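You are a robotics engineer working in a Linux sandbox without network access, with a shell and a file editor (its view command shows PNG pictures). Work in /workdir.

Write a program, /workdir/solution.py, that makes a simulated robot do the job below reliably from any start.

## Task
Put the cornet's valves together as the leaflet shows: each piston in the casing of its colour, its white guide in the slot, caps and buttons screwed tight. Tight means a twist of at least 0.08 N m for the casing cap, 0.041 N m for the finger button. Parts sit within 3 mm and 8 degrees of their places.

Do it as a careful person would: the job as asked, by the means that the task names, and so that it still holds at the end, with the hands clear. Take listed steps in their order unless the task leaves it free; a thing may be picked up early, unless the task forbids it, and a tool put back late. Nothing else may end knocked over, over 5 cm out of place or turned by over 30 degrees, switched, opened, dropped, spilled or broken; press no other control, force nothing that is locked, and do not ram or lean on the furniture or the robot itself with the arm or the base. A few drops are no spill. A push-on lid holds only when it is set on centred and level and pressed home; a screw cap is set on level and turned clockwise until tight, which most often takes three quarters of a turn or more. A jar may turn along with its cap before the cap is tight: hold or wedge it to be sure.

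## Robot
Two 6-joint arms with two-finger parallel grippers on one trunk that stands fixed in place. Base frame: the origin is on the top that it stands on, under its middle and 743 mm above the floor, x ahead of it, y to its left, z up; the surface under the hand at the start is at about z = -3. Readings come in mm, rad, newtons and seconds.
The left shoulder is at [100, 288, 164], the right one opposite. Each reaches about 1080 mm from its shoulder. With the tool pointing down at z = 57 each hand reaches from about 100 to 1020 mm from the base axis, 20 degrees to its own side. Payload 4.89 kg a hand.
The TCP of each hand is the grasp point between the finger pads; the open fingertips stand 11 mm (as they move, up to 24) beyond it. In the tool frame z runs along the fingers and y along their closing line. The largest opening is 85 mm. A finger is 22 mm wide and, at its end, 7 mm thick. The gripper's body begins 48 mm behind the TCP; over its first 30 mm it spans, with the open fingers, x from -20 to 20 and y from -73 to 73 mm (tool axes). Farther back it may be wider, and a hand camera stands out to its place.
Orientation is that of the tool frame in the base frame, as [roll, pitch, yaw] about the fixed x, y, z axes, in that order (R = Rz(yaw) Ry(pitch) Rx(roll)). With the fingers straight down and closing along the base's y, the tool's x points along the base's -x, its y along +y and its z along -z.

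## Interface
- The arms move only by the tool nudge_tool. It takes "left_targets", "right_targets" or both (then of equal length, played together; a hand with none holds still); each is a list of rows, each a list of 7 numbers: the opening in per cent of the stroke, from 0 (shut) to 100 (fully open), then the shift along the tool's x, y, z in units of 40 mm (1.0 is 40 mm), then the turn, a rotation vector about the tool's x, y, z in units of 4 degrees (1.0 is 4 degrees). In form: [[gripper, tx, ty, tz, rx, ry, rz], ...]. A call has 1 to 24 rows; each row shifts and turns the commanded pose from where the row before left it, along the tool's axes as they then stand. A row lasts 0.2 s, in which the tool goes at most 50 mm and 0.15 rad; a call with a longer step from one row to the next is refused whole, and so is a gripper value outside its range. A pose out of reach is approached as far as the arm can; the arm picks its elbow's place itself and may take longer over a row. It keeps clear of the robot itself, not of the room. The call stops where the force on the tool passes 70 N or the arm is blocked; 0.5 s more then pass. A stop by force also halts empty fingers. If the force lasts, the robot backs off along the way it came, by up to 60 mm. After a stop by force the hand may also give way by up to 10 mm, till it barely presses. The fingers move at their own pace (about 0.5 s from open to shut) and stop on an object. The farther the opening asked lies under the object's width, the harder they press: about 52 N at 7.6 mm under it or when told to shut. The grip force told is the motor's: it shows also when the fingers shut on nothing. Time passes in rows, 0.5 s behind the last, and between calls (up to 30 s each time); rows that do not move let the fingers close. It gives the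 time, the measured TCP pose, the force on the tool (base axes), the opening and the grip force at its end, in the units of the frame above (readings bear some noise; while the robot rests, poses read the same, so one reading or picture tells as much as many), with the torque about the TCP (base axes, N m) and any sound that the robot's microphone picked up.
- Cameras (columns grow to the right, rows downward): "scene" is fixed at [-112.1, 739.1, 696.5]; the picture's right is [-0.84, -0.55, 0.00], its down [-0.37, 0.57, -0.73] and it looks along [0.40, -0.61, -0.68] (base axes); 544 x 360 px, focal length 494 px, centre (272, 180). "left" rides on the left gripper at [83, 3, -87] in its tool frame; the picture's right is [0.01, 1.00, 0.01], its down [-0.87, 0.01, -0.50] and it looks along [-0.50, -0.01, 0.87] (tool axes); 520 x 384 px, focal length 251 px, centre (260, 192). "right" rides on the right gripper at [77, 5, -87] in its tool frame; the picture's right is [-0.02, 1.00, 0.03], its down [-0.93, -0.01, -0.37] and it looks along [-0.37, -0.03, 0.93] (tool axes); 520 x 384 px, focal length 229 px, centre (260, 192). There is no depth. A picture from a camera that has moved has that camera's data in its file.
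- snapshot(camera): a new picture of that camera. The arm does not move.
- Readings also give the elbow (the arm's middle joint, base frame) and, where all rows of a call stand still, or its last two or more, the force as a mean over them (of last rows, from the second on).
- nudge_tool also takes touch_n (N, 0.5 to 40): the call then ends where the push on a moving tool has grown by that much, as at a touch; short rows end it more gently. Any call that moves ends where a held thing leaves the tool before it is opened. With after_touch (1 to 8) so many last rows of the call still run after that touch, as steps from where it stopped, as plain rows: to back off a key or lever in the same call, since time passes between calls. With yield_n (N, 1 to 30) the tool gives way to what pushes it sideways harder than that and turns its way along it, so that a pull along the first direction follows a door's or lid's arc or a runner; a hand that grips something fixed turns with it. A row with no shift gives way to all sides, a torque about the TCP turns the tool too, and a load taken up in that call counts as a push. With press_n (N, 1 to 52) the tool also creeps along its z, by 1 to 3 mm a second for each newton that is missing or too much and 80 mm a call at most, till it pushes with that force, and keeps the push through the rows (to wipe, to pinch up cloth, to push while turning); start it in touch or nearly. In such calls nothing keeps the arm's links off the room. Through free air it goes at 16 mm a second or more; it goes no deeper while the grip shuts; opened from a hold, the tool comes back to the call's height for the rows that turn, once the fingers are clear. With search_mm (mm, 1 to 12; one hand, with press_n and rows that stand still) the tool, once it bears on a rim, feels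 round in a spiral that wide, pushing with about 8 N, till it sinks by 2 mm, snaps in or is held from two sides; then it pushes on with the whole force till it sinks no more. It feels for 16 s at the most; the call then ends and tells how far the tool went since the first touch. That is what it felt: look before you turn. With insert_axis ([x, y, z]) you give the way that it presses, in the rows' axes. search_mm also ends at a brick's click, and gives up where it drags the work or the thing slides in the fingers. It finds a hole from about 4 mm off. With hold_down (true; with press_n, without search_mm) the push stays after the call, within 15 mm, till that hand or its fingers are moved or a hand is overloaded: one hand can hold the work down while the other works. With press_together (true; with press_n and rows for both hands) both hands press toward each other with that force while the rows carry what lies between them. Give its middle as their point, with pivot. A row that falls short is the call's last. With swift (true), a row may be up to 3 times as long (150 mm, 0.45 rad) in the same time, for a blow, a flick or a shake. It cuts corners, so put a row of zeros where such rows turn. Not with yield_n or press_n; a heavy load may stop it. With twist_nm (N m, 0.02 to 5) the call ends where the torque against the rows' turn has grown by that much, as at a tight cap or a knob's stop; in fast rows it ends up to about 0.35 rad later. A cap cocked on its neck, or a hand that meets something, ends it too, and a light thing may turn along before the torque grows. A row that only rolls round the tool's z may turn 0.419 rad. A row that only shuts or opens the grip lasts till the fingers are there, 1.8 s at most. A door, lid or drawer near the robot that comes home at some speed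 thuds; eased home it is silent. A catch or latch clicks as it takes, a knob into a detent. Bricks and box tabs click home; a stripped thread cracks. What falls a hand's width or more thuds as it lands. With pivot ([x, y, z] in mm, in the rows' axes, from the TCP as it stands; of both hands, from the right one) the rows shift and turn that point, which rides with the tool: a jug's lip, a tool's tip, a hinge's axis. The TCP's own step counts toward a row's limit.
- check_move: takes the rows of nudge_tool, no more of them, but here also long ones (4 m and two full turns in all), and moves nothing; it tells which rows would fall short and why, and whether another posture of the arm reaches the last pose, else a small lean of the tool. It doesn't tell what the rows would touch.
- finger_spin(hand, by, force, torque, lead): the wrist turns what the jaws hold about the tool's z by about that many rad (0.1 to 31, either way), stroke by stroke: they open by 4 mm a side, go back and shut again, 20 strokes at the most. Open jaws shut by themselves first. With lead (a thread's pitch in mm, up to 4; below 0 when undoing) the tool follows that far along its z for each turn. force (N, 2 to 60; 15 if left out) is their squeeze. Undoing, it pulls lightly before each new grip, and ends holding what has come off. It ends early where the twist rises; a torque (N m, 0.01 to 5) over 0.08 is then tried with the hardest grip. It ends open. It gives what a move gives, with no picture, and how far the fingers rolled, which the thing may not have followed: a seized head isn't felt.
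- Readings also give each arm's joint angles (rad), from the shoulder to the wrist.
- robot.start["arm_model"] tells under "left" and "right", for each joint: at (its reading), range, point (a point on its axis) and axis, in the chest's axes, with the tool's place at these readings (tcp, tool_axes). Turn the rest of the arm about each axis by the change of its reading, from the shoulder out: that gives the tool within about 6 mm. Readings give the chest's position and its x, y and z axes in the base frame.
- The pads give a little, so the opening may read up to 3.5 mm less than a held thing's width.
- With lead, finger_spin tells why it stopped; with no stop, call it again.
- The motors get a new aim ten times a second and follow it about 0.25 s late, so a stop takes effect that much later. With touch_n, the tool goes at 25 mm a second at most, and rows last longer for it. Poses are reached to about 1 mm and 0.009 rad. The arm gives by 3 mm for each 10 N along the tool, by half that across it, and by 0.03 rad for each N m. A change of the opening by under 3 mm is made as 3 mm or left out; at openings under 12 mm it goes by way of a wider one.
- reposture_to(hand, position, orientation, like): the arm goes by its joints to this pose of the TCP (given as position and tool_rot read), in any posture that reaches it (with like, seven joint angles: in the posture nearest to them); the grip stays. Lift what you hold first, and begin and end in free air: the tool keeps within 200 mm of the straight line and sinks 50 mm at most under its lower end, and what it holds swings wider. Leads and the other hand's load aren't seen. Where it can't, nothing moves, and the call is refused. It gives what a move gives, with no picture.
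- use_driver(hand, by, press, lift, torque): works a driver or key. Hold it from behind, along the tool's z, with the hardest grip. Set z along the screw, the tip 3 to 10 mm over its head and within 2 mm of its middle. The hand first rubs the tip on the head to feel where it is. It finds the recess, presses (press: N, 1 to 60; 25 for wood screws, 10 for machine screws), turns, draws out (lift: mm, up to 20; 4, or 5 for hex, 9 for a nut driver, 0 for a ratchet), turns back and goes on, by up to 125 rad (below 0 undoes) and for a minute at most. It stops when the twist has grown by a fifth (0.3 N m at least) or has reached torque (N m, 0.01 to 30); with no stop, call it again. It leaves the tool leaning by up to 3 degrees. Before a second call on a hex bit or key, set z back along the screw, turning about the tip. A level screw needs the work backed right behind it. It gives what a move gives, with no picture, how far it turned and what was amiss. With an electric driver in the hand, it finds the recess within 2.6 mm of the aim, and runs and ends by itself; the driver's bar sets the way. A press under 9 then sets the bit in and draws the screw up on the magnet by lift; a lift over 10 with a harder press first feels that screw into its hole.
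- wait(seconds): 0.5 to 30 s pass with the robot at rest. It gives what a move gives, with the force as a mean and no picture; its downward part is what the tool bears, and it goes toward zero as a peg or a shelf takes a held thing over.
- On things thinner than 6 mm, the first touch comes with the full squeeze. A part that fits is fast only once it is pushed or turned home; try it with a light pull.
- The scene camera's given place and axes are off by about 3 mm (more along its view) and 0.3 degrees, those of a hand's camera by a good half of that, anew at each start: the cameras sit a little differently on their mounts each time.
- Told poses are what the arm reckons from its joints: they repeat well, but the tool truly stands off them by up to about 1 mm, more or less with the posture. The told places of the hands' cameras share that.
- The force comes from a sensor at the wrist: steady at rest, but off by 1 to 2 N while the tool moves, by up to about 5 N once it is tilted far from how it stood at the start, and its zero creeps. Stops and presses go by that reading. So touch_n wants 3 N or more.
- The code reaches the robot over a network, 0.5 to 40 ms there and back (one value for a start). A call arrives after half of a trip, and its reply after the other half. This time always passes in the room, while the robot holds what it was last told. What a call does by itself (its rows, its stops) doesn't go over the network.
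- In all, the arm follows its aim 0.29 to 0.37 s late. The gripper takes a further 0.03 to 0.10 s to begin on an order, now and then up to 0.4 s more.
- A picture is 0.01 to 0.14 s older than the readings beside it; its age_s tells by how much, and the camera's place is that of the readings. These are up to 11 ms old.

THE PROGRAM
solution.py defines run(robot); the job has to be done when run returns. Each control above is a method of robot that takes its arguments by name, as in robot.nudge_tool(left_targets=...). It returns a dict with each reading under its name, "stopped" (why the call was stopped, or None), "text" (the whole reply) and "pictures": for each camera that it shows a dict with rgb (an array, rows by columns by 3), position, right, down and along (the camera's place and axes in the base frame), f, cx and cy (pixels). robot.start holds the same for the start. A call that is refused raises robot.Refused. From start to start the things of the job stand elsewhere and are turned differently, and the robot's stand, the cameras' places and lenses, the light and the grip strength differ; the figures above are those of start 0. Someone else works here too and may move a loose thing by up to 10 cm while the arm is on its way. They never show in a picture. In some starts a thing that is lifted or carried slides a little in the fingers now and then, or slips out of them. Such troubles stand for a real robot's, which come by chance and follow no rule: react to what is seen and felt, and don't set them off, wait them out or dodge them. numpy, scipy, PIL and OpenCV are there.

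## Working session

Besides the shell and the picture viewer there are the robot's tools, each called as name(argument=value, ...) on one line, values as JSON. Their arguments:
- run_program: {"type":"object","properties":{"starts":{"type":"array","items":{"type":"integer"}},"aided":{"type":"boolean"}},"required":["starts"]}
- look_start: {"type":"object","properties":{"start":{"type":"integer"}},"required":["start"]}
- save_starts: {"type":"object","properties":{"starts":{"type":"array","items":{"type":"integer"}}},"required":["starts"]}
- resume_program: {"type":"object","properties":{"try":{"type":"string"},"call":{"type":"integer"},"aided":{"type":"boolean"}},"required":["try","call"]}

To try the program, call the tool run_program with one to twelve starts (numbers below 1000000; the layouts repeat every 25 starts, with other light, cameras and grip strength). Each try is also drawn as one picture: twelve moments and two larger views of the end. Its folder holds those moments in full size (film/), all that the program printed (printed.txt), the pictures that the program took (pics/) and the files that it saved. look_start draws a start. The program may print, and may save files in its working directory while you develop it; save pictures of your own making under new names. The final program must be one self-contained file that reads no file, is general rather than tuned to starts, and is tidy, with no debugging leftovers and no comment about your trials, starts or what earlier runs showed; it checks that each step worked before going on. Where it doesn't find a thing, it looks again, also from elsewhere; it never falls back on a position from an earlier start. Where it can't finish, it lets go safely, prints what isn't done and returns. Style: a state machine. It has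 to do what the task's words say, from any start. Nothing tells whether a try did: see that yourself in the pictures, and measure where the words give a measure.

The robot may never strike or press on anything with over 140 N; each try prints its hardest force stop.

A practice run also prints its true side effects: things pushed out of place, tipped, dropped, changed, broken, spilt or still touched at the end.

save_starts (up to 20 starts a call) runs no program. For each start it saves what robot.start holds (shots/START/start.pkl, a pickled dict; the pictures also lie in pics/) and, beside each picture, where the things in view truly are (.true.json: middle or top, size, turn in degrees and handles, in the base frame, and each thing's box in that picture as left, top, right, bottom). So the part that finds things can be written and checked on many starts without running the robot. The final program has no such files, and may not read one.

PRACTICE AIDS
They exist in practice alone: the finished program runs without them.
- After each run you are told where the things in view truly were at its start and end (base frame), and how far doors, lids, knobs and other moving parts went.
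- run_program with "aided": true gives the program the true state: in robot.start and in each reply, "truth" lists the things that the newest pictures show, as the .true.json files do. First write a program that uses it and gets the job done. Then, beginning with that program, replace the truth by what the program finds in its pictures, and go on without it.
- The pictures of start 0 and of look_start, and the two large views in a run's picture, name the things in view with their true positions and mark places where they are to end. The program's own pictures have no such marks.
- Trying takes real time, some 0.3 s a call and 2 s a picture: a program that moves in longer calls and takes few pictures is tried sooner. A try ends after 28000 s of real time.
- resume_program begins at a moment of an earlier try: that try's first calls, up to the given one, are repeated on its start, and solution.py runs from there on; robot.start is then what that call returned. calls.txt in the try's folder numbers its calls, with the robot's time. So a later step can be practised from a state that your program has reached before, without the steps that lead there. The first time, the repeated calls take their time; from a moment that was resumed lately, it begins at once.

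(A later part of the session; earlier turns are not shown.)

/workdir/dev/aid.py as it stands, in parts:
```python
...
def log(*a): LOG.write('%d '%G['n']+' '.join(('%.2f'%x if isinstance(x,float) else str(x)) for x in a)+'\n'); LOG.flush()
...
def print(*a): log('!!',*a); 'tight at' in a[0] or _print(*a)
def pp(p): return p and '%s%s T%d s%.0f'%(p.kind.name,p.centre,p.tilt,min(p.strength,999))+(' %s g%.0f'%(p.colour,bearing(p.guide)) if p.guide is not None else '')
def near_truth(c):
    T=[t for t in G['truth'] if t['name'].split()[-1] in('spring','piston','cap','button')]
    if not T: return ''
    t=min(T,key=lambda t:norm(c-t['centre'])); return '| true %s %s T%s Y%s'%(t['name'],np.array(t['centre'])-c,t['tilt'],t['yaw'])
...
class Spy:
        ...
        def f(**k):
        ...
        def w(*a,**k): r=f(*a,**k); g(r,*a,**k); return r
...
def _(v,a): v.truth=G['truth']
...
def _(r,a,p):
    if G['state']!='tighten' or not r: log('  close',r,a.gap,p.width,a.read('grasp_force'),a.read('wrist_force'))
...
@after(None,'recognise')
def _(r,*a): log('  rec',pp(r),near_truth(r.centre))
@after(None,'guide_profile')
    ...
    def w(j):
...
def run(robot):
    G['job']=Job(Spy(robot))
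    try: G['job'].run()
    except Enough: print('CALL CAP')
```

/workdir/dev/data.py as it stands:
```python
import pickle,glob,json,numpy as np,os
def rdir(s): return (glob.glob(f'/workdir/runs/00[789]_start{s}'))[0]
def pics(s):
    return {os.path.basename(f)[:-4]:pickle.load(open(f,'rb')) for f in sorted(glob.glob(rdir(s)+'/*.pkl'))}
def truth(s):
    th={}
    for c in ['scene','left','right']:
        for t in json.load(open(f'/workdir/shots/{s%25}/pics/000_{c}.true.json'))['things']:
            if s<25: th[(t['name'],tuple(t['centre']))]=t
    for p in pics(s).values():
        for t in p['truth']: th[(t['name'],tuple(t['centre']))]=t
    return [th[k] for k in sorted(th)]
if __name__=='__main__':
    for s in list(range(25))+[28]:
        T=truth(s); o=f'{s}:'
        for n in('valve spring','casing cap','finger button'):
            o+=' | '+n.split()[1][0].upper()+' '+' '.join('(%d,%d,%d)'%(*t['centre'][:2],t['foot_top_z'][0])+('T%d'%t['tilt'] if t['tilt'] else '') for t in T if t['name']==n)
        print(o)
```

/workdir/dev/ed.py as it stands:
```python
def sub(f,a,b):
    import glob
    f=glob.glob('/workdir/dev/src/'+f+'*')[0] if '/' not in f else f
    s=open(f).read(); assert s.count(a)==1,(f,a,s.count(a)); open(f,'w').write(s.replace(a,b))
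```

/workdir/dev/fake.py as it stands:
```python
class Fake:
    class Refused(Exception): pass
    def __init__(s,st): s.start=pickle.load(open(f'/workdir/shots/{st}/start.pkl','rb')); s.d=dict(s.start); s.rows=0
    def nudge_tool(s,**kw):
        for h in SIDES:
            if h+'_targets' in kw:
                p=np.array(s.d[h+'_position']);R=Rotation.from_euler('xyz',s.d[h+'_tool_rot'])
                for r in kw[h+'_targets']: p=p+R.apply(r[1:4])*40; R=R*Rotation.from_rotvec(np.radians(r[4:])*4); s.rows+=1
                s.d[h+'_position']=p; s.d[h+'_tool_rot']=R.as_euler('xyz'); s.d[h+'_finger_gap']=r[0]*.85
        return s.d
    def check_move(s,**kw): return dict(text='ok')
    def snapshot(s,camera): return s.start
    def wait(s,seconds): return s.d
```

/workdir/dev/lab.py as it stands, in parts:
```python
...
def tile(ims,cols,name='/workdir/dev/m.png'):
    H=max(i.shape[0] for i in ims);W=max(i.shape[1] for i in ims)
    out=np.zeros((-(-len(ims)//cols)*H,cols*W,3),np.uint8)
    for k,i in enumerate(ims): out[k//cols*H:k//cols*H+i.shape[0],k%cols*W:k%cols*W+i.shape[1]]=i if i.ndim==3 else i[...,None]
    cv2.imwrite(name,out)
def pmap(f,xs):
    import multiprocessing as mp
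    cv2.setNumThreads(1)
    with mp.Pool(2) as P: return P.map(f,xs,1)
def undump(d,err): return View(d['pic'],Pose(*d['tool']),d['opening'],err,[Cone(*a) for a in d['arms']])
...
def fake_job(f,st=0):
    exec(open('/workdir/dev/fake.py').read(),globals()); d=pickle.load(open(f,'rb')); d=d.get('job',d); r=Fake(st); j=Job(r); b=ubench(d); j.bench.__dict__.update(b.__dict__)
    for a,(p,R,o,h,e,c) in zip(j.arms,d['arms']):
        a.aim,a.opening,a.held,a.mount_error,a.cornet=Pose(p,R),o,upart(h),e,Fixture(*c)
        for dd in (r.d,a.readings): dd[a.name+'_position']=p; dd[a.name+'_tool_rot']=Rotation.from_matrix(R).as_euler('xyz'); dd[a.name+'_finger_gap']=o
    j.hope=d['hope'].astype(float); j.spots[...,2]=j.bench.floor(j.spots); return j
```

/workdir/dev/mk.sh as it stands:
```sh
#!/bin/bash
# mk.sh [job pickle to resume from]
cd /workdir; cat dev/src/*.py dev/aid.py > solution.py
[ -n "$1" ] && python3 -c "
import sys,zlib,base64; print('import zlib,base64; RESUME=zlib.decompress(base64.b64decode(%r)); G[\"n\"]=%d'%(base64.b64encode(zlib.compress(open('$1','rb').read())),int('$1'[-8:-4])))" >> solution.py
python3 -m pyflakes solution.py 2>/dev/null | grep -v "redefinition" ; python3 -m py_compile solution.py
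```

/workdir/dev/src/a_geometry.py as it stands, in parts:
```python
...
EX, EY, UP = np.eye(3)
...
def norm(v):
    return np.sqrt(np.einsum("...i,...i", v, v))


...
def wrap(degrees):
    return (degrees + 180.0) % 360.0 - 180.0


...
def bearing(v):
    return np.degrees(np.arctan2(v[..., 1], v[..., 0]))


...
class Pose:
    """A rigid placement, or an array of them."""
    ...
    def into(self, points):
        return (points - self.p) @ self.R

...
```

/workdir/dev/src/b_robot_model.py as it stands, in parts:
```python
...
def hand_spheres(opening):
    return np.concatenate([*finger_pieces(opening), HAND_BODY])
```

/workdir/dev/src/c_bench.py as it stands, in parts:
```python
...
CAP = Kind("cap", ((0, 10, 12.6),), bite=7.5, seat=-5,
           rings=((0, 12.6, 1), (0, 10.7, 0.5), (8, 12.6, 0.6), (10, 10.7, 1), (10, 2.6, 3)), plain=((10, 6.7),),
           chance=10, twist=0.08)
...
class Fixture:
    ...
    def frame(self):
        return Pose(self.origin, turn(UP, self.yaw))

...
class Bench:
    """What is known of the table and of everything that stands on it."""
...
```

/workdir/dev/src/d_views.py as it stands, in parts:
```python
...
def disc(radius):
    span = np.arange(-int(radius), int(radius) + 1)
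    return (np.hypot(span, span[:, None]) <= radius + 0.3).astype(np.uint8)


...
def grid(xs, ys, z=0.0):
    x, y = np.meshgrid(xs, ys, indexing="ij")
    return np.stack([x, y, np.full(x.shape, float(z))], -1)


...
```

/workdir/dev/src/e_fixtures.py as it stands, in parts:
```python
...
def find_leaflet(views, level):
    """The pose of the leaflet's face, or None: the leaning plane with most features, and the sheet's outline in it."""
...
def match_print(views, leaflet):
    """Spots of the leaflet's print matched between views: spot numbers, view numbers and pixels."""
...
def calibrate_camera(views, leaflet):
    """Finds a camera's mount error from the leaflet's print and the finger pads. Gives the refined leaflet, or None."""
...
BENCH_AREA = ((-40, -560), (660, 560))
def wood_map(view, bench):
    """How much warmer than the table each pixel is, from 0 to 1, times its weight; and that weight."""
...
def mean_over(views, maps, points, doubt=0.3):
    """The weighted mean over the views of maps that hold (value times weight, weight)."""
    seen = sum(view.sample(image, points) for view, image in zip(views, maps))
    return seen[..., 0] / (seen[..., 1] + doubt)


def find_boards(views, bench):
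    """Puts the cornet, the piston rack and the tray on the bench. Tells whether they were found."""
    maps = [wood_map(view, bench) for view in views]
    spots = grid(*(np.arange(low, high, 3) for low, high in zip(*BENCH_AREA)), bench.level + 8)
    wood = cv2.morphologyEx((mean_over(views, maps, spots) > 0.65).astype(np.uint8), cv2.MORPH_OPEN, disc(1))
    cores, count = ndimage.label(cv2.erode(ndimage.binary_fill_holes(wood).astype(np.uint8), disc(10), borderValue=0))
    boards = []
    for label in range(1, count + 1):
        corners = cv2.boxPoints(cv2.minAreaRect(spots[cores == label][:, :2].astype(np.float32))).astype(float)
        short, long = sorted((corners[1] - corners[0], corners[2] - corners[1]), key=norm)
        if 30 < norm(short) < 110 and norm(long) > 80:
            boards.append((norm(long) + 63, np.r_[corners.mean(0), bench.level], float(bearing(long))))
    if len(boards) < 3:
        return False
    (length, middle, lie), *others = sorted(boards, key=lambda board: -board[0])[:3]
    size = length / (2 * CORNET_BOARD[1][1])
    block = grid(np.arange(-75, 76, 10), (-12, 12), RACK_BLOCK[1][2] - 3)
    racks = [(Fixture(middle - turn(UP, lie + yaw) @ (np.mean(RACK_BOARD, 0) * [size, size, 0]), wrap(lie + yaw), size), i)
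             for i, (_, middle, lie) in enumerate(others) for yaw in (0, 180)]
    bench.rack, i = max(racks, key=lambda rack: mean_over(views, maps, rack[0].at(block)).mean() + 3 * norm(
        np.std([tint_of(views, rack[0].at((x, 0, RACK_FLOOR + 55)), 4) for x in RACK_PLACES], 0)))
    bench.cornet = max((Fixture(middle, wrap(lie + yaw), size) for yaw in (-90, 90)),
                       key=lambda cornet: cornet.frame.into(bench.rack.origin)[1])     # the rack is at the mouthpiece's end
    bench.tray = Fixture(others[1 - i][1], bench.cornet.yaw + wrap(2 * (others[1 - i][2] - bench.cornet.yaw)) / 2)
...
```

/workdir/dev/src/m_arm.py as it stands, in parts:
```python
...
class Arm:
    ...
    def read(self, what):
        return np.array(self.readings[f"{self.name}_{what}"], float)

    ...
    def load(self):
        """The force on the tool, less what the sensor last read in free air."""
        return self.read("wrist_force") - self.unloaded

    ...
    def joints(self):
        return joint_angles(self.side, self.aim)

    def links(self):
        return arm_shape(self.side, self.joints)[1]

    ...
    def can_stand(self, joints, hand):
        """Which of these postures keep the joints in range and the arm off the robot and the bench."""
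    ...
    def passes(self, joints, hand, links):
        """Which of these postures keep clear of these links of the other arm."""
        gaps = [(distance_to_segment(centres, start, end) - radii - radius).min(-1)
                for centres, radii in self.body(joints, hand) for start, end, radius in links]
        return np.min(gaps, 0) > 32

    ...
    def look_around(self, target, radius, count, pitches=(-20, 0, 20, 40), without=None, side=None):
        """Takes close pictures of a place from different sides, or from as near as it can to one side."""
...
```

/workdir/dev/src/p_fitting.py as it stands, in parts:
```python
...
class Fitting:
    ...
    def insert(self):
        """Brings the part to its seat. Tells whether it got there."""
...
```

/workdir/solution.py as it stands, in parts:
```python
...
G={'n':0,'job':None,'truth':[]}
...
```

run_program(starts=[25,53,36,38,40,41,42,46,49], aided=true)

```text
start 25: the program crashed; ended at 177 s after 132 calls; force stops 0; side effects: none; picture: runs/037_start25/film.png
truly, at the start (base frame, mm): valve spring middle [365.0, 354.0, 25.0], turned 161.0 degrees; red piston middle [271.0, 401.0, 61.0], turned -62.0 degrees; valve spring middle [381.0, 183.0, 17.0], turned -52.0 degrees; green piston middle [330.0, 396.0, 61.0], turned -147.0 degrees; valve spring middle [288.0, 321.0, 25.0], turned -89.0 degrees; blue piston middle [212.0, 408.0, 61.0], turned -77.0 degrees; casing cap middle [299.0, 187.0, 3.0], turned 28.0 degrees; finger button middle [345.0, -57.0, 5.0], turned 66.0 degrees; casing cap middle [345.0, 101.0, 3.0], turned -167.0 degrees; finger button middle [90.0, -99.0, 5.0], turned 62.0 degrees; casing cap middle [91.0, 96.0, 3.0], turned -67.0 degrees; finger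 button middle [168.0, -165.0, 13.0], turned 169.0 degrees; leaflet middle [510.0, 26.0, 130.0], turned -101.0 degrees
truly, at the end (base frame, mm): valve spring middle [365.0, 354.0, 25.0], turned 161.0 degrees; red piston middle [271.0, 401.0, 61.0], turned -62.0 degrees; green piston middle [330.0, 396.0, 61.0], turned -147.0 degrees; valve spring middle [288.0, 321.0, 25.0], turned -89.0 degrees; blue piston middle [212.0, 408.0, 61.0], turned -77.0 degrees; casing cap middle [299.0, 187.0, 3.0], turned 28.0 degrees; finger button middle [90.0, -99.0, 5.0], turned 62.0 degrees; casing cap middle [91.0, 96.0, 3.0], turned -67.0 degrees; finger button middle [168.0, -165.0, 13.0], turned 169.0 degrees; leaflet middle [510.0, 26.0, 130.0], turned -101.0 degrees
Traceback (most recent call last):
  File "solution.py", line 2114, in run
    try: G['job'].run()
         ~~~~~~~~~~~~^^
  File "solution.py", line 1735, in run
    state = getattr(self, state.name.lower())()
  File "solution.py", line 2101, in w
    try: r=f(j)
           ~^^^
  File "solution.py", line 1776, in sight_valves
    self.take_stock(sum(self.overview.values(), []), 0.2)
    ~~~~~~~~~~~~~~~^^^^^^^^^^^^^^^^^^^^^^^^^^^^^^^^^^^^^^
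  File "solution.py", line 1794, in take_stock
    guesses = [guess_at(views, clears, bench, spot, kinds) for spot in tangled_spots(views, clears, self.spots, shown > sharp_enough)]
               ~~~~~~~~^^^^^^^^^^^^^^^^^^^^^^^^^^^^^^^^^^^
  File "solution.py", line 1033, in guess_at
    guess = recognise(sorted(showing or views, key=lambda view: norm(view.camera.p - spot))[:6], bench, spot, kinds, hasty=True)
  File "solution.py", line 2046, in w
    def w(*a,**k): r=f(*a,**k); g(r,*a,**k); return r
                                ~^^^^^^^^^^
TypeError: _() got an unexpected keyword argument 'hasty'

start 53: the program crashed; ended at 178 s after 132 calls; force stops 0; side effects: none; picture: runs/037_start53/film.png
truly, at the start (base frame, mm): valve spring middle [69.0, 182.0, 15.0], turned -41.0 degrees; red piston middle [259.0, 393.0, 59.0], turned -60.0 degrees; valve spring middle [295.0, 99.0, 15.0], turned 136.0 degrees; green piston middle [200.0, 399.0, 59.0], turned -145.0 degrees; blue piston middle [318.0, 389.0, 59.0], turned -75.0 degrees; casing cap middle [164.0, -335.0, 2.0], turned -86.0 degrees; finger button middle [69.0, -146.0, 4.0], turned -90.0 degrees; casing cap middle [196.0, -193.0, 10.0], turned -98.0 degrees; casing cap middle [60.0, -246.0, 2.0], turned 66.0 degrees; leaflet middle [437.0, -8.0, 129.0], turned -91.0 degrees
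truly, at the end (base frame, mm): valve spring middle [69.0, 182.0, 15.0], turned -41.0 degrees; red piston middle [259.0, 393.0, 59.0], turned -60.0 degrees; green piston middle [200.0, 399.0, 59.0], turned -145.0 degrees; valve spring middle [167.0, 496.0, 15.0], turned 20.0 degrees; blue piston middle [318.0, 389.0, 59.0], turned -75.0 degrees; casing cap middle [164.0, -335.0, 2.0], turned -86.0 degrees; finger button middle [69.0, -146.0, 4.0], turned -90.0 degrees; casing cap middle [196.0, -193.0, 10.0], turned -98.0 degrees; casing cap middle [60.0, -246.0, 2.0], turned 66.0 degrees; leaflet middle [437.0, -8.0, 129.0], turned -91.0 degrees
Traceback (most recent call last):
  File "solution.py", line 2114, in run
    try: G['job'].run()
         ~~~~~~~~~~~~^^
  File "solution.py", line 1735, in run
    state = getattr(self, state.name.lower())()
  File "solution.py", line 2101, in w
    try: r=f(j)
           ~^^^
  File "solution.py", line 1776, in sight_valves
    self.take_stock(sum(self.overview.values(), []), 0.2)
    ~~~~~~~~~~~~~~~^^^^^^^^^^^^^^^^^^^^^^^^^^^^^^^^^^^^^^
  File "solution.py", line 1794, in take_stock
    guesses = [guess_at(views, clears, bench, spot, kinds) for spot in tangled_spots(views, clears, self.spots, shown > sharp_enough)]
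               ~~~~~~~~^^^^^^^^^^^^^^^^^^^^^^^^^^^^^^^^^^^
  File "solution.py", line 1033, in guess_at
    guess = recognise(sorted(showing or views, key=lambda view: norm(view.camera.p - spot))[:6], bench, spot, kinds, hasty=True)
  File "solution.py", line 2046, in w
    def w(*a,**k): r=f(*a,**k); g(r,*a,**k); return r
                                ~^^^^^^^^^^
TypeError: _() got an unexpected keyword argument 'hasty'

start 36: the program crashed; ended at 175 s after 132 calls; force stops 0; side effects: none; picture: runs/037_start36/film.png
truly, at the start (base frame, mm): red piston middle [221.0, 353.0, 61.0], turned -61.0 degrees; green piston middle [338.0, 341.0, 61.0], turned -146.0 degrees; valve spring middle [362.0, 41.0, 18.0], turned -94.0 degrees; blue piston middle [280.0, 347.0, 61.0], turned -76.0 degrees; casing cap middle [350.0, -292.0, 4.0], turned -93.0 degrees; finger button middle [223.0, -293.0, 14.0], turned 48.0 degrees; casing cap middle [6.0, -215.0, 4.0], turned 49.0 degrees; leaflet middle [503.0, 15.0, 131.0], turned -101.0 degrees
truly, at the end (base frame, mm): red piston middle [221.0, 353.0, 61.0], turned -61.0 degrees; valve spring middle [25.0, 257.0, 18.0], turned -41.0 degrees; green piston middle [338.0, 341.0, 61.0], turned -146.0 degrees; blue piston middle [280.0, 347.0, 61.0], turned -76.0 degrees; casing cap middle [350.0, -292.0, 4.0], turned -93.0 degrees; finger button middle [223.0, -293.0, 14.0], turned 48.0 degrees; casing cap middle [149.0, -295.0, 12.0], turned 51.0 degrees; finger button middle [63.0, -291.0, 6.0], turned 62.0 degrees; casing cap middle [6.0, -215.0, 4.0], turned 49.0 degrees; leaflet middle [503.0, 15.0, 131.0], turned -101.0 degrees
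Traceback (most recent call last):
  File "solution.py", line 2114, in run
    try: G['job'].run()
         ~~~~~~~~~~~~^^
  File "solution.py", line 1735, in run
    state = getattr(self, state.name.lower())()
  File "solution.py", line 2101, in w
    try: r=f(j)
           ~^^^
  File "solution.py", line 1776, in sight_valves
    self.take_stock(sum(self.overview.values(), []), 0.2)
    ~~~~~~~~~~~~~~~^^^^^^^^^^^^^^^^^^^^^^^^^^^^^^^^^^^^^^
  File "solution.py", line 1794, in take_stock
    guesses = [guess_at(views, clears, bench, spot, kinds) for spot in tangled_spots(views, clears, self.spots, shown > sharp_enough)]
               ~~~~~~~~^^^^^^^^^^^^^^^^^^^^^^^^^^^^^^^^^^^
  File "solution.py", line 1033, in guess_at
    guess = recognise(sorted(showing or views, key=lambda view: norm(view.camera.p - spot))[:6], bench, spot, kinds, hasty=True)
  File "solution.py", line 2046, in w
    def w(*a,**k): r=f(*a,**k); g(r,*a,**k); return r
                                ~^^^^^^^^^^
TypeError: _() got an unexpected keyword argument 'hasty'

start 38: the program crashed; ended at 175 s after 131 calls; force stops 0; side effects: none; picture: runs/037_start38/film.png
truly, at the start (base frame, mm): valve spring middle [115.0, 66.0, 11.0], turned -85.0 degrees; red piston middle [358.0, 342.0, 51.0], turned -58.0 degrees; valve spring middle [258.0, 474.0, 11.0], turned 143.0 degrees; green piston middle [302.0, 346.0, 51.0], turned -143.0 degrees; casing cap middle [198.0, -266.0, 6.0], turned 70.0 degrees; casing cap middle [386.0, -180.0, -2.0], turned -9.0 degrees; finger button middle [163.0, -40.0, 0.0], turned -14.0 degrees; leaflet middle [560.0, 144.0, 125.0], turned -88.0 degrees
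truly, at the end (base frame, mm): valve spring middle [115.0, 66.0, 11.0], turned -85.0 degrees; red piston middle [358.0, 342.0, 51.0], turned -58.0 degrees; valve spring middle [258.0, 474.0, 11.0], turned 143.0 degrees; green piston middle [302.0, 346.0, 51.0], turned -143.0 degrees; casing cap middle [198.0, -266.0, 6.0], turned 70.0 degrees; finger button middle [160.0, 57.0, 0.0], turned 101.0 degrees; casing cap middle [386.0, -180.0, -2.0], turned -9.0 degrees; finger button middle [163.0, -40.0, 0.0], turned -14.0 degrees; casing cap middle [103.0, -113.0, -2.0], turned 104.0 degrees; finger button middle [137.0, -266.0, 0.0], turned 58.0 degrees; leaflet middle [560.0, 144.0, 125.0], turned -88.0 degrees
Traceback (most recent call last):
  File "solution.py", line 2114, in run
    try: G['job'].run()
         ~~~~~~~~~~~~^^
  File "solution.py", line 1735, in run
    state = getattr(self, state.name.lower())()
  File "solution.py", line 2101, in w
    try: r=f(j)
           ~^^^
  File "solution.py", line 1776, in sight_valves
    self.take_stock(sum(self.overview.values(), []), 0.2)
    ~~~~~~~~~~~~~~~^^^^^^^^^^^^^^^^^^^^^^^^^^^^^^^^^^^^^^
  File "solution.py", line 1794, in take_stock
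    guesses = [guess_at(views, clears, bench, spot, kinds) for spot in tangled_spots(views, clears, self.spots, shown > sharp_enough)]
               ~~~~~~~~^^^^^^^^^^^^^^^^^^^^^^^^^^^^^^^^^^^
  File "solution.py", line 1033, in guess_at
    guess = recognise(sorted(showing or views, key=lambda view: norm(view.camera.p - spot))[:6], bench, spot, kinds, hasty=True)
  File "solution.py", line 2046, in w
    def w(*a,**k): r=f(*a,**k); g(r,*a,**k); return r
                                ~^^^^^^^^^^
TypeError: _() got an unexpected keyword argument 'hasty'

start 40: the program crashed; ended at 176 s after 131 calls; force stops 0; side effects: none; picture: runs/037_start40/film.png
truly, at the start (base frame, mm): red piston middle [201.0, 260.0, 45.0], turned -50.0 degrees; green piston middle [251.0, 265.0, 45.0], turned -135.0 degrees; blue piston middle [303.0, 269.0, 45.0], turned -65.0 degrees; casing cap middle [439.0, -75.0, -5.0], turned -117.0 degrees; casing cap middle [144.0, -121.0, -5.0], turned -89.0 degrees; casing cap middle [387.0, -173.0, -5.0], turned 172.0 degrees; leaflet middle [579.0, -29.0, 123.0], turned -88.0 degrees
truly, at the end (base frame, mm): red piston middle [201.0, 260.0, 45.0], turned -50.0 degrees; green piston middle [251.0, 265.0, 45.0], turned -135.0 degrees; valve spring middle [106.0, -30.0, 7.0], turned -120.0 degrees; blue piston middle [303.0, 269.0, 45.0], turned -65.0 degrees; casing cap middle [439.0, -75.0, -5.0], turned -117.0 degrees; finger button middle [353.0, -271.0, 5.0], turned 16.0 degrees; casing cap middle [144.0, -121.0, -5.0], turned -89.0 degrees; casing cap middle [387.0, -173.0, -5.0], turned 172.0 degrees; finger button middle [147.0, -148.0, -3.0], turned 170.0 degrees; leaflet middle [579.0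, -29.0, 123.0], turned -88.0 degrees
Traceback (most recent call last):
  File "solution.py", line 2114, in run
    try: G['job'].run()
         ~~~~~~~~~~~~^^
  File "solution.py", line 1735, in run
    state = getattr(self, state.name.lower())()
  File "solution.py", line 2101, in w
    try: r=f(j)
           ~^^^
  File "solution.py", line 1776, in sight_valves
    self.take_stock(sum(self.overview.values(), []), 0.2)
    ~~~~~~~~~~~~~~~^^^^^^^^^^^^^^^^^^^^^^^^^^^^^^^^^^^^^^
  File "solution.py", line 1794, in take_stock
    guesses = [guess_at(views, clears, bench, spot, kinds) for spot in tangled_spots(views, clears, self.spots, shown > sharp_enough)]
               ~~~~~~~~^^^^^^^^^^^^^^^^^^^^^^^^^^^^^^^^^^^
  File "solution.py", line 1033, in guess_at
    guess = recognise(sorted(showing or views, key=lambda view: norm(view.camera.p - spot))[:6], bench, spot, kinds, hasty=True)
  File "solution.py", line 2046, in w
    def w(*a,**k): r=f(*a,**k); g(r,*a,**k); return r
                                ~^^^^^^^^^^
TypeError: _() got an unexpected keyword argument 'hasty'

start 41: the program crashed; ended at 352 s after 274 calls; force stops 0; side effects: none; picture: runs/037_start41/film.png
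truly, at the start (base frame, mm): valve spring middle [328.0, -40.0, 18.0], turned -84.0 degrees; red piston middle [250.0, 250.0, 60.0], turned -61.0 degrees; green piston middle [306.0, 245.0, 60.0], turned -146.0 degrees; valve spring middle [92.0, -48.0, 18.0], turned 153.0 degrees; blue piston middle [363.0, 238.0, 60.0], turned -76.0 degrees; casing cap middle [358.0, -106.0, 5.0], turned 1.0 degrees; finger button middle [280.0, -275.0, 7.0], turned -82.0 degrees; casing cap middle [385.0, -236.0, 5.0], turned 107.0 degrees; finger button middle [190.0, -337.0, 15.0], turned 124.0 degrees; casing cap middle [390.0, -16.0, 5.0], turned 112.0 degrees; finger button middle [146.0, -231.0, 7.0], turned 16.0 degrees; leaflet middle [566.0, -63.0, 132.0], turned -97.0 degrees
truly, at the end (base frame, mm): valve spring middle [328.0, -40.0, 18.0], turned -84.0 degrees; red piston middle [250.0, 250.0, 60.0], turned -61.0 degrees; valve spring middle [83.0, 284.0, 18.0], turned 20.0 degrees; green piston middle [306.0, 245.0, 60.0], turned -146.0 degrees; valve spring middle [92.0, -48.0, 18.0], turned 153.0 degrees; blue piston middle [363.0, 238.0, 60.0], turned -76.0 degrees; casing cap middle [358.0, -106.0, 5.0], turned 1.0 degrees; casing cap middle [385.0, -236.0, 5.0], turned 107.0 degrees; finger button middle [190.0, -337.0, 15.0], turned 124.0 degrees; casing cap middle [390.0, -16.0, 5.0], turned 112.0 degrees; finger button middle [146.0, -231.0, 7.0], turned 16.0 degrees; leaflet middle [566.0, -63.0, 132.0], turned -97.0 degrees
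Setback: the leaflet, the cornet and the racks were not all found.
Setback: the leaflet, the cornet and the racks were not all found.
Traceback (most recent call last):
  File "solution.py", line 2114, in run
    try: G['job'].run()
         ~~~~~~~~~~~~^^
  File "solution.py", line 1735, in run
    state = getattr(self, state.name.lower())()
  File "solution.py", line 2101, in w
    try: r=f(j)
           ~^^^
  File "solution.py", line 1776, in sight_valves
    self.take_stock(sum(self.overview.values(), []), 0.2)
    ~~~~~~~~~~~~~~~^^^^^^^^^^^^^^^^^^^^^^^^^^^^^^^^^^^^^^
  File "solution.py", line 1794, in take_stock
    guesses = [guess_at(views, clears, bench, spot, kinds) for spot in tangled_spots(views, clears, self.spots, shown > sharp_enough)]
               ~~~~~~~~^^^^^^^^^^^^^^^^^^^^^^^^^^^^^^^^^^^
  File "solution.py", line 1033, in guess_at
    guess = recognise(sorted(showing or views, key=lambda view: norm(view.camera.p - spot))[:6], bench, spot, kinds, hasty=True)
  File "solution.py", line 2046, in w
    def w(*a,**k): r=f(*a,**k); g(r,*a,**k); return r
                                ~^^^^^^^^^^
TypeError: _() got an unexpected keyword argument 'hasty'

start 42: the program crashed; ended at 166 s after 129 calls; force stops 0; side effects: none; picture: runs/037_start42/film.png
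truly, at the start (base frame, mm): valve spring middle [166.0, 236.0, 27.0], turned -179.0 degrees; red piston middle [194.0, 277.0, 62.0], turned -48.0 degrees; valve spring middle [351.0, -114.0, 19.0], turned -75.0 degrees; green piston middle [310.0, 292.0, 62.0], turned -133.0 degrees; blue piston middle [253.0, 284.0, 62.0], turned -63.0 degrees; casing cap middle [384.0, -310.0, 13.0], turned -129.0 degrees; finger button middle [127.0, -98.0, 7.0], turned -111.0 degrees; casing cap middle [77.0, -234.0, 5.0], turned 59.0 degrees; finger button middle [196.0, 57.0, 20.0], turned 146.0 degrees; casing cap middle [149.0, -79.0, 5.0], turned 41.0 degrees; finger button middle [393.0, -366.0, 15.0], turned 34.0 degrees; leaflet middle [565.0, 48.0, 132.0], turned -73.0 degrees
truly, at the end (base frame, mm): valve spring middle [166.0, 236.0, 27.0], turned -179.0 degrees; red piston middle [194.0, 277.0, 62.0], turned -48.0 degrees; casing cap middle [384.0, -310.0, 13.0], turned -129.0 degrees; finger button middle [127.0, -98.0, 7.0], turned -111.0 degrees; casing cap middle [77.0, -234.0, 5.0], turned 59.0 degrees; finger button middle [196.0, 57.0, 20.0], turned 146.0 degrees; casing cap middle [149.0, -79.0, 5.0], turned 41.0 degrees; finger button middle [393.0, -366.0, 15.0], turned 34.0 degrees; leaflet middle [565.0, 48.0, 132.0], turned -73.0 degrees
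Traceback (most recent call last):
  File "solution.py", line 2114, in run
    try: G['job'].run()
         ~~~~~~~~~~~~^^
  File "solution.py", line 1735, in run
    state = getattr(self, state.name.lower())()
  File "solution.py", line 2101, in w
    try: r=f(j)
           ~^^^
  File "solution.py", line 1776, in sight_valves
    self.take_stock(sum(self.overview.values(), []), 0.2)
    ~~~~~~~~~~~~~~~^^^^^^^^^^^^^^^^^^^^^^^^^^^^^^^^^^^^^^
  File "solution.py", line 1794, in take_stock
    guesses = [guess_at(views, clears, bench, spot, kinds) for spot in tangled_spots(views, clears, self.spots, shown > sharp_enough)]
               ~~~~~~~~^^^^^^^^^^^^^^^^^^^^^^^^^^^^^^^^^^^
  File "solution.py", line 1033, in guess_at
    guess = recognise(sorted(showing or views, key=lambda view: norm(view.camera.p - spot))[:6], bench, spot, kinds, hasty=True)
  File "solution.py", line 2046, in w
    def w(*a,**k): r=f(*a,**k); g(r,*a,**k); return r
                                ~^^^^^^^^^^
TypeError: _() got an unexpected keyword argument 'hasty'

start 46: the program crashed; ended at 176 s after 133 calls; force stops 0; side effects: none; picture: runs/037_start46/film.png
truly, at the start (base frame, mm): valve spring middle [200.0, 325.0, 19.0], turned -171.0 degrees; red piston middle [208.0, 290.0, 53.0], turned -53.0 degrees; valve spring middle [383.0, 57.0, 11.0], turned -158.0 degrees; green piston middle [263.0, 293.0, 53.0], turned -138.0 degrees; valve spring middle [225.0, 370.0, 11.0], turned -116.0 degrees; blue piston middle [320.0, 294.0, 53.0], turned -68.0 degrees; casing cap middle [126.0, -288.0, -2.0], turned 97.0 degrees; casing cap middle [445.0, -264.0, -2.0], turned 95.0 degrees; casing cap middle [331.0, 35.0, -2.0], turned -5.0 degrees; leaflet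 middle [525.0, 109.0, 126.0], turned -89.0 degrees
truly, at the end (base frame, mm): valve spring middle [200.0, 325.0, 19.0], turned -171.0 degrees; red piston middle [208.0, 290.0, 53.0], turned -53.0 degrees; green piston middle [263.0, 293.0, 53.0], turned -138.0 degrees; valve spring middle [225.0, 370.0, 11.0], turned -116.0 degrees; blue piston middle [320.0, 294.0, 53.0], turned -68.0 degrees; casing cap middle [126.0, -288.0, -2.0], turned 97.0 degrees; casing cap middle [331.0, 35.0, -2.0], turned -5.0 degrees; leaflet middle [525.0, 109.0, 126.0], turned -89.0 degrees
Traceback (most recent call last):
  File "solution.py", line 2114, in run
    try: G['job'].run()
         ~~~~~~~~~~~~^^
  File "solution.py", line 1735, in run
    state = getattr(self, state.name.lower())()
  File "solution.py", line 2101, in w
    try: r=f(j)
           ~^^^
  File "solution.py", line 1776, in sight_valves
    self.take_stock(sum(self.overview.values(), []), 0.2)
    ~~~~~~~~~~~~~~~^^^^^^^^^^^^^^^^^^^^^^^^^^^^^^^^^^^^^^
  File "solution.py", line 1794, in take_stock
    guesses = [guess_at(views, clears, bench, spot, kinds) for spot in tangled_spots(views, clears, self.spots, shown > sharp_enough)]
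               ~~~~~~~~^^^^^^^^^^^^^^^^^^^^^^^^^^^^^^^^^^^
  File "solution.py", line 1033, in guess_at
    guess = recognise(sorted(showing or views, key=lambda view: norm(view.camera.p - spot))[:6], bench, spot, kinds, hasty=True)
  File "solution.py", line 2046, in w
    def w(*a,**k): r=f(*a,**k); g(r,*a,**k); return r
                                ~^^^^^^^^^^
TypeError: _() got an unexpected keyword argument 'hasty'

start 49: the program crashed; ended at 162 s after 131 calls; force stops 0; side effects: none; picture: runs/037_start49/film.png
truly, at the start (base frame, mm): red piston middle [249.0, 343.0, 52.0], turned -54.0 degrees; green piston middle [194.0, 342.0, 52.0], turned -139.0 degrees; blue piston middle [305.0, 345.0, 52.0], turned -69.0 degrees; casing cap middle [188.0, -184.0, 3.0], turned 137.0 degrees; leaflet middle [556.0, 24.0, 126.0], turned -84.0 degrees
truly, at the end (base frame, mm): valve spring middle [340.0, -36.0, 11.0], turned 55.0 degrees; red piston middle [249.0, 343.0, 52.0], turned -54.0 degrees; green piston middle [194.0, 342.0, 52.0], turned -139.0 degrees; valve spring middle [394.0, 300.0, 11.0], turned 148.0 degrees; blue piston middle [305.0, 345.0, 52.0], turned -69.0 degrees; casing cap middle [397.0, -46.0, -2.0], turned 52.0 degrees; leaflet middle [556.0, 24.0, 126.0], turned -84.0 degrees
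Traceback (most recent call last):
  File "solution.py", line 2114, in run
    try: G['job'].run()
         ~~~~~~~~~~~~^^
  File "solution.py", line 1735, in run
    state = getattr(self, state.name.lower())()
  File "solution.py", line 2101, in w
    try: r=f(j)
           ~^^^
  File "solution.py", line 1776, in sight_valves
    self.take_stock(sum(self.overview.values(), []), 0.2)
    ~~~~~~~~~~~~~~~^^^^^^^^^^^^^^^^^^^^^^^^^^^^^^^^^^^^^^
  File "solution.py", line 1794, in take_stock
    guesses = [guess_at(views, clears, bench, spot, kinds) for spot in tangled_spots(views, clears, self.spots, shown > sharp_enough)]
               ~~~~~~~~^^^^^^^^^^^^^^^^^^^^^^^^^^^^^^^^^^^
  File "solution.py", line 1033, in guess_at
    guess = recognise(sorted(showing or views, key=lambda view: norm(view.camera.p - spot))[:6], bench, spot, kinds, hasty=True)
  File "solution.py", line 2046, in w
    def w(*a,**k): r=f(*a,**k); g(r,*a,**k); return r
                                ~^^^^^^^^^^
TypeError: _() got an unexpected keyword argument 'hasty'
```

```bash
cd /workdir && python3 - <<'E'
import sys; sys.path.insert(0,'dev')
from ed import sub
sub('dev/aid.py',"        def w(*a,**k): r=f(*a,**k); g(r,*a,**k); return r\n","""        def w(*a,**k):
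            r=f(*a,**k)
            try: g(r,*a,**k)
            except Exception as e: log('AID ERROR',name,repr(e))
            return r
""")
sub('dev/aid.py',"def _(r,*a): log('  rec',pp(r),near_truth(r.centre))","def _(r,*a,hasty=False): hasty or log('  rec',pp(r),near_truth(r.centre))")
sub('dev/aid.py',"    except Enough: print('CALL CAP')","""    except Enough: print('CALL CAP')
    except Exception as e:
        import traceback; log(traceback.format_exc()); raise SystemExit('CRASH '+repr(e))""")
E
cat > dev/t_v.py <<'E'
exec(open('dev/lab.py').read())
D=pickle.load(open('runs/037_start41/overview.pkl','rb')); print(len(D)); err={h:np.zeros(6) for h in 'lr'}
for n in(10,20):
    O={h:[undump(D[h+str(i)],err[h]) for i in range(n)] for h in 'lr'}; V=O['l']+O['r']; b=Bench()
    for h in 'lr': err[h][:]=0
    L=find_leaflet(V,b.level); print(L and (L.p,L.R[:,2]))
    for h in 'lr': print(len(match_print(O[h],L))); L=L and calibrate_camera(O[h],L); print(L and L.p,err[h],D[h+'0']['err'])
    if L:
        b.leaflet=L; print(find_boards(V,b))
        maps=[wood_map(v,b) for v in V]; spots=grid(*(np.arange(low, high, 3) for low, high in zip(*BENCH_AREA)), b.level + 8)
        if n==10: ims=[cv2.resize((255*mean_over(V,maps,spots)).astype(np.uint8)[::-1,::-1],None,fx=1.3,fy=1.3),V[2].rgb[...,::-1]]; tile(ims,2)
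E
OMP_NUM_THREADS=1 python3 dev/t_v.py 2>&1 | tail -14; head -8 runs/037_start41/log.txt
```

```text
54
(array([534.07, -58.32, 121.51]), array([ 0.84, -0.12, -0.52]))
215
[537.48 -58.79 119.38] [ 4.11 -0.21  0.15 -0.   -0.    0.  ] [ 4.12  0.06 -0.13 -0.   -0.    0.  ]
229
[536.17 -58.63 120.15] [ 1.56  1.15  1.23 -0.   -0.    0.01] [1.46 0.99 1.04 0.   0.   0.  ]
False
(array([535.7 , -59.45, 121.6 ]), array([ 0.84, -0.11, -0.52]))
517
[537.9  -59.75 120.23] [ 4.23 -0.13 -0.08 -0.   -0.    0.  ] [ 4.12  0.06 -0.13 -0.   -0.    0.  ]
533
[536.57 -59.58 121.01] [ 1.56  1.02  1.03 -0.    0.    0.  ] [1.46 0.99 1.04 0.   0.   0.  ]
False
0 SURVEY right t0 cpu0 mem105
84 !! Setback: the leaflet, the cornet and the racks were not all found.
84 RECOVER right t91 cpu4 mem227
84 SURVEY right t91 cpu4 mem227
160 !! Setback: the leaflet, the cornet and the racks were not all found.
160 RECOVER right t180 cpu12 mem395
160 SURVEY right t180 cpu12 mem395
228 SIGHT_VALVES right t268 cpu29 mem626
```

View /workdir/dev/m.png

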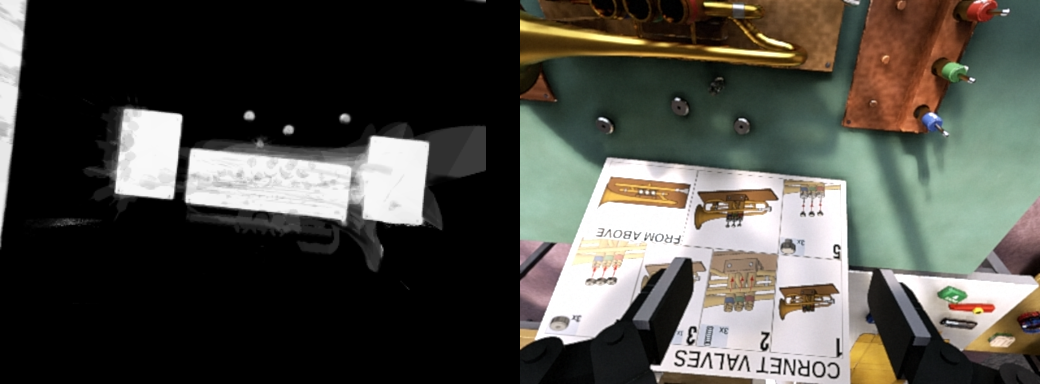

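```bash
cd /workdir && python3 - <<'E'
import sys; sys.path.insert(0,'dev')
from ed import sub
s=open('dev/src/e_fixtures.py').read(); a=s.index('def find_boards'); b=s.index('    size = length / (2')
s=s[:a]+'''def wooden_rectangles(spots, wood):
    """The length, middle and bearing of the patches of wood that are as wide as a board; the longest first."""
    wood = ndimage.binary_fill_holes(cv2.morphologyEx(wood.astype(np.uint8), cv2.MORPH_OPEN, disc(1)))
    cores, count = ndimage.label(cv2.erode(wood.astype(np.uint8), disc(10), borderValue=0))
    found = []
    for label in range(1, count + 1):
        corners = cv2.boxPoints(cv2.minAreaRect(spots[cores == label][:, :2].astype(np.float32))).astype(float)
        short, long = sorted((corners[1] - corners[0], corners[2] - corners[1]), key=norm)
        if 30 < norm(short) < 110 and 80 < norm(long) < 360:
            found.append((norm(long) + 63, np.r_[corners.mean(0), 0], float(bearing(long))))
    return sorted(found, key=lambda rectangle: -rectangle[0])


def find_boards(views, bench):
    """Puts the cornet, the piston rack and the tray on the bench. Tells whether they were found."""
    maps = [wood_map(view, bench) for view in views]
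    spots = grid(*(np.arange(low, high, 3) for low, high in zip(*BENCH_AREA)), bench.level + 8)
    wood = mean_over(views, maps, spots)
    for limit in (0.7, 0.8, 0.6, 0.85, 0.5):
        boards = [(length, middle + bench.level * UP, lie) for length, middle, lie in wooden_rectangles(spots, wood > limit)]
        if len(boards) > 2 and boards[0][0] > 310 and boards[1][0] < 240:
            break
    else:
        return False
    (length, middle, lie), *others = boards[:3]
'''+s[b:]; open('dev/src/e_fixtures.py','w').write(s)
E
cat > dev/t_b.py <<'E'
exec(open('dev/lab.py').read())
def one(f):
    D=pickle.load(open(f,'rb')); err={h:np.zeros(6) for h in 'lr'}
    O={h:[undump(D[h+str(i)],err[h]) for i in range(10) if h+str(i) in D] for h in 'lr'}; V=O['l']+O['r']; b=Bench()
    L=find_leaflet(V,b.level)
    for h in 'lr': L=L and calibrate_camera(O[h],L)
    if not L: print(f,'NO LEAFLET'); return
    b.leaflet=L; maps=[wood_map(v,b) for v in V]; spots=grid(*(np.arange(low, high, 3) for low, high in zip(*BENCH_AREA)), b.level + 8); w=mean_over(V,maps,spots)
    o=' | '.join(' '.join('%d'%r[0] for r in wooden_rectangles(spots,w>t)) for t in(.5,.6,.7,.8,.85))
    ok=find_boards(V,b); print(f[5:].split('/')[0],len(V),o,ok,ok and (b.cornet.frame.into(b.rack.origin)[:2].round().tolist(),round(float(wrap(b.rack.yaw-b.cornet.yaw)),1)))
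fs={f.split('_start')[1].split('/')[0]:f for f in sorted(glob.glob('runs/*/overview.pkl'))}
pmap(one,list(fs.values()))
E
OMP_NUM_THREADS=1 python3 dev/t_b.py
```

```text
029_start1 20 208 | 207 | 391 207 194 | 391 205 193 | 388 204 193 True ([40.0, 311.0], 0.3)
029_start18 20 193 | 191 | 360 194 192 | 359 192 189 | 359 191 188 True ([40.0, 309.0], -0.0)
029_start20 20 361 191 178 | 348 189 176 | 334 188 175 | 333 186 174 | 331 186 172 True ([38.0, 307.0], 0.3)
029_start8 20 373 175 | 348 189 174 | 335 187 171 | 332 186 159 | 301 170 153 True ([39.0, 307.0], -0.0)
032_start27 20 195 | 414 197 195 | 392 195 195 | 367 194 194 | 364 193 162 True ([41.0, 310.0], -0.8)
032_start29 20 377 195 192 | 363 195 192 | 360 194 191 | 357 193 191 | 357 193 190 True ([39.0, 308.0], 0.4)
035_start30 20 204 | 401 204 192 | 385 200 191 | 383 198 188 | 383 198 189 True ([41.0, 310.0], 0.0)
035_start31 20 370 192 185 | 348 191 183 | 347 190 181 | 344 189 180 | 342 188 180 True ([39.0, 308.0], 0.2)
035_start32 20 359 194 186 | 354 193 186 | 350 192 186 | 349 192 186 | 348 192 186 True ([39.0, 308.0], 0.1)
035_start33 20 179 | 348 178 | 337 191 175 | 336 188 172 | 334 187 164 True ([38.0, 307.0], 0.3)
035_start34 20 354 192 189 | 354 192 189 | 352 192 189 | 351 189 189 | 351 189 186 True ([38.0, 309.0], 0.3)
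035_start35 20 204 | 202 | 385 201 193 | 384 199 190 | 383 195 189 True ([41.0, 310.0], 0.2)
032_start37 20 201 | 200 | 375 198 193 | 373 201 192 | 370 192 162 True ([41.0, 310.0], -0.4)
032_start39 20 188 | 376 191 188 | 355 191 186 | 350 190 154 | 350 189 153 True ([40.0, 308.0], 0.2)
035_start43 20 191 | 373 193 190 | 359 192 188 | 355 191 186 | 352 191 185 True ([40.0, 308.0], -0.0)
032_start45 20 361 191 178 | 339 190 175 | 336 187 173 | 334 186 172 | 330 184 171 True ([38.0, 307.0], 0.3)
035_start52 20 194 | 418 193 | 366 194 193 | 366 193 192 | 363 193 192 True ([40.0, 308.0], 0.2)
035_start62 20 202 | 406 200 | 375 197 193 | 372 197 192 | 371 200 191 True ([41.0, 310.0], -0.3)
037_start25 20 399 212 193 | 398 209 193 | 396 208 192 | 394 199 | 178 174 True ([40.0, 311.0], 0.1)
037_start36 20 209 | 401 209 196 | 393 209 195 | 391 208 195 | 389 207 194 True ([42.0, 311.0], 0.3)
037_start38 20 192 | 369 194 191 | 362 193 190 | 361 192 189 | 361 192 189 True ([40.0, 310.0], 0.1)
037_start40 20 376 176 | 345 190 175 | 333 189 174 | 331 188 174 | 318 187 169 True ([39.0, 306.0], 0.1)
037_start41 20 201 | 200 | 379 200 196 | 374 198 196 | 342 198 196 True ([40.0, 310.0], 0.2)
037_start42 20 207 | 206 | 393 205 194 | 392 204 192 | 387 192 170 True ([41.0, 309.0], -0.0)
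037_start46 20 192 | 374 189 189 | 371 189 189 | 362 189 186 | 361 191 186 True ([40.0, 309.0], -0.1)
037_start49 20 367 192 192 | 364 192 192 | 360 192 190 | 360 189 189 | 357 189 186 True ([40.0, 310.0], -0.1)
037_start53 20 399 209 195 | 392 208 195 | 388 207 194 | 386 207 194 | 386 205 193 True ([40.0, 309.0], 0.1)
```

```bash
cd /workdir && sed -i 's/for limit in (0.7, 0.8, 0.6, 0.85, 0.5):/for limit in (0.77, 0.7, 0.83, 0.62, 0.88):/' dev/src/e_fixtures.py && dev/mk.sh && mkdir -p /tmp/sm && cd /tmp/sm && cat > t.py <<'E'
import sys,runpy,pickle,glob
g=runpy.run_path('/workdir/solution.py'); G=g['run'].__globals__
exec(open('/workdir/dev/fake.py').read(),G)
G['CAP_CALLS']=70; G['RESUME']=open('/workdir/runs/035_start35/job0447.pkl','rb').read()
r=G['Fake'](10); r.d['stopped']=None; g['run'](r)
E
OMP_NUM_THREADS=1 python3 t.py; cut -c1-140 log.txt | tail
```

```text
Setback: the right arm was stopped on its way: the arm fell short.
Not done: the red valve's cap, the red valve's button, the blue valve's cap, the blue valve's button, the green valve's cap, the green valve's button.
3 CHOOSE cap red cap[ 271.  -306.     5.4] T180 s12
3 SEARCH left t0 cpu107 mem113
3   views left 0 [536.  160.    2.1] 
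3 CHOOSE cap red cap[ 271.  -306.     5.4] T180 s12
3 SEARCH left t0 cpu111 mem113
3   views right 0 [ 626.  -149.     2.1] 
3 CHOOSE cap red cap[ 271.  -306.     5.4] T180 s12
3 FINISH left t0 cpu115 mem113
3 RECOVER left t0 cpu115 mem113
4 !! Not done: the red valve's cap, the red valve's button, the blue valve's cap, the blue valve's button, the green valve's cap, the green 
```

```bash
cd /workdir && head -12 /tmp/sm/log.txt | cut -c1-140; cat > dev/t_v.py <<'E'
exec(open('dev/lab.py').read())
j=fake_job('runs/035_start35/job0447.pkl',10); L,R=j.arms
print(L.aim.p,L.joints,R.aim.p,R.joints)
print(len(R.look_around(np.array([536,-160,2.]),25,4)))
st=Fake(10).start; R.aim=Pose(np.array(st['right_position']),Rotation.from_euler('xyz',st['right_tool_rot']).as_matrix()); h=hand_spheres(85)
print(L.aim.p,L.joints,R.aim.p,R.joints,R.can_stand(R.joints[None],h),R.passes(R.joints[None],h,L.links()))
E
OMP_NUM_THREADS=1 python3 dev/t_v.py
```

```text
0 CHOOSE cap red cap[ 281.  -420.    -2.6] T0 s36
0 EXAMINE left t0 cpu0 mem106
2 !! Setback: the right arm was stopped on its way: the arm fell short.
2 RECOVER left t0 cpu0 mem107
3 CHOOSE cap red cap[ 281.  -420.    -2.6] T0 s36
3 EXAMINE left t0 cpu1 mem107
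3   views left 0 [ 281.  -420.    -2.6] 
3 CHOOSE cap red cap[ 271.  -306.     5.4] T180 s12
3 SEARCH left t0 cpu5 mem107
3   views right 0 [ 284.  -425.     2.1] 
3 CHOOSE cap red cap[ 271.  -306.     5.4] T180 s12
3 SEARCH left t0 cpu9 mem108
[277.3  212.52 586.73] [ 0.3  -0.3   1.15  0.85  1.57  0.  ] [ 581.66 -363.25   85.38] [-0.24  0.55  1.53  1.41  1.39 -2.92]
4
[277.3  212.52 586.73] [ 0.3  -0.3   1.15  0.85  1.57  0.  ] [ 471.  -383.9  313.4] [-0.24 -0.24  1.87  1.63  1.57 -0.25] [ True] [ True]
```

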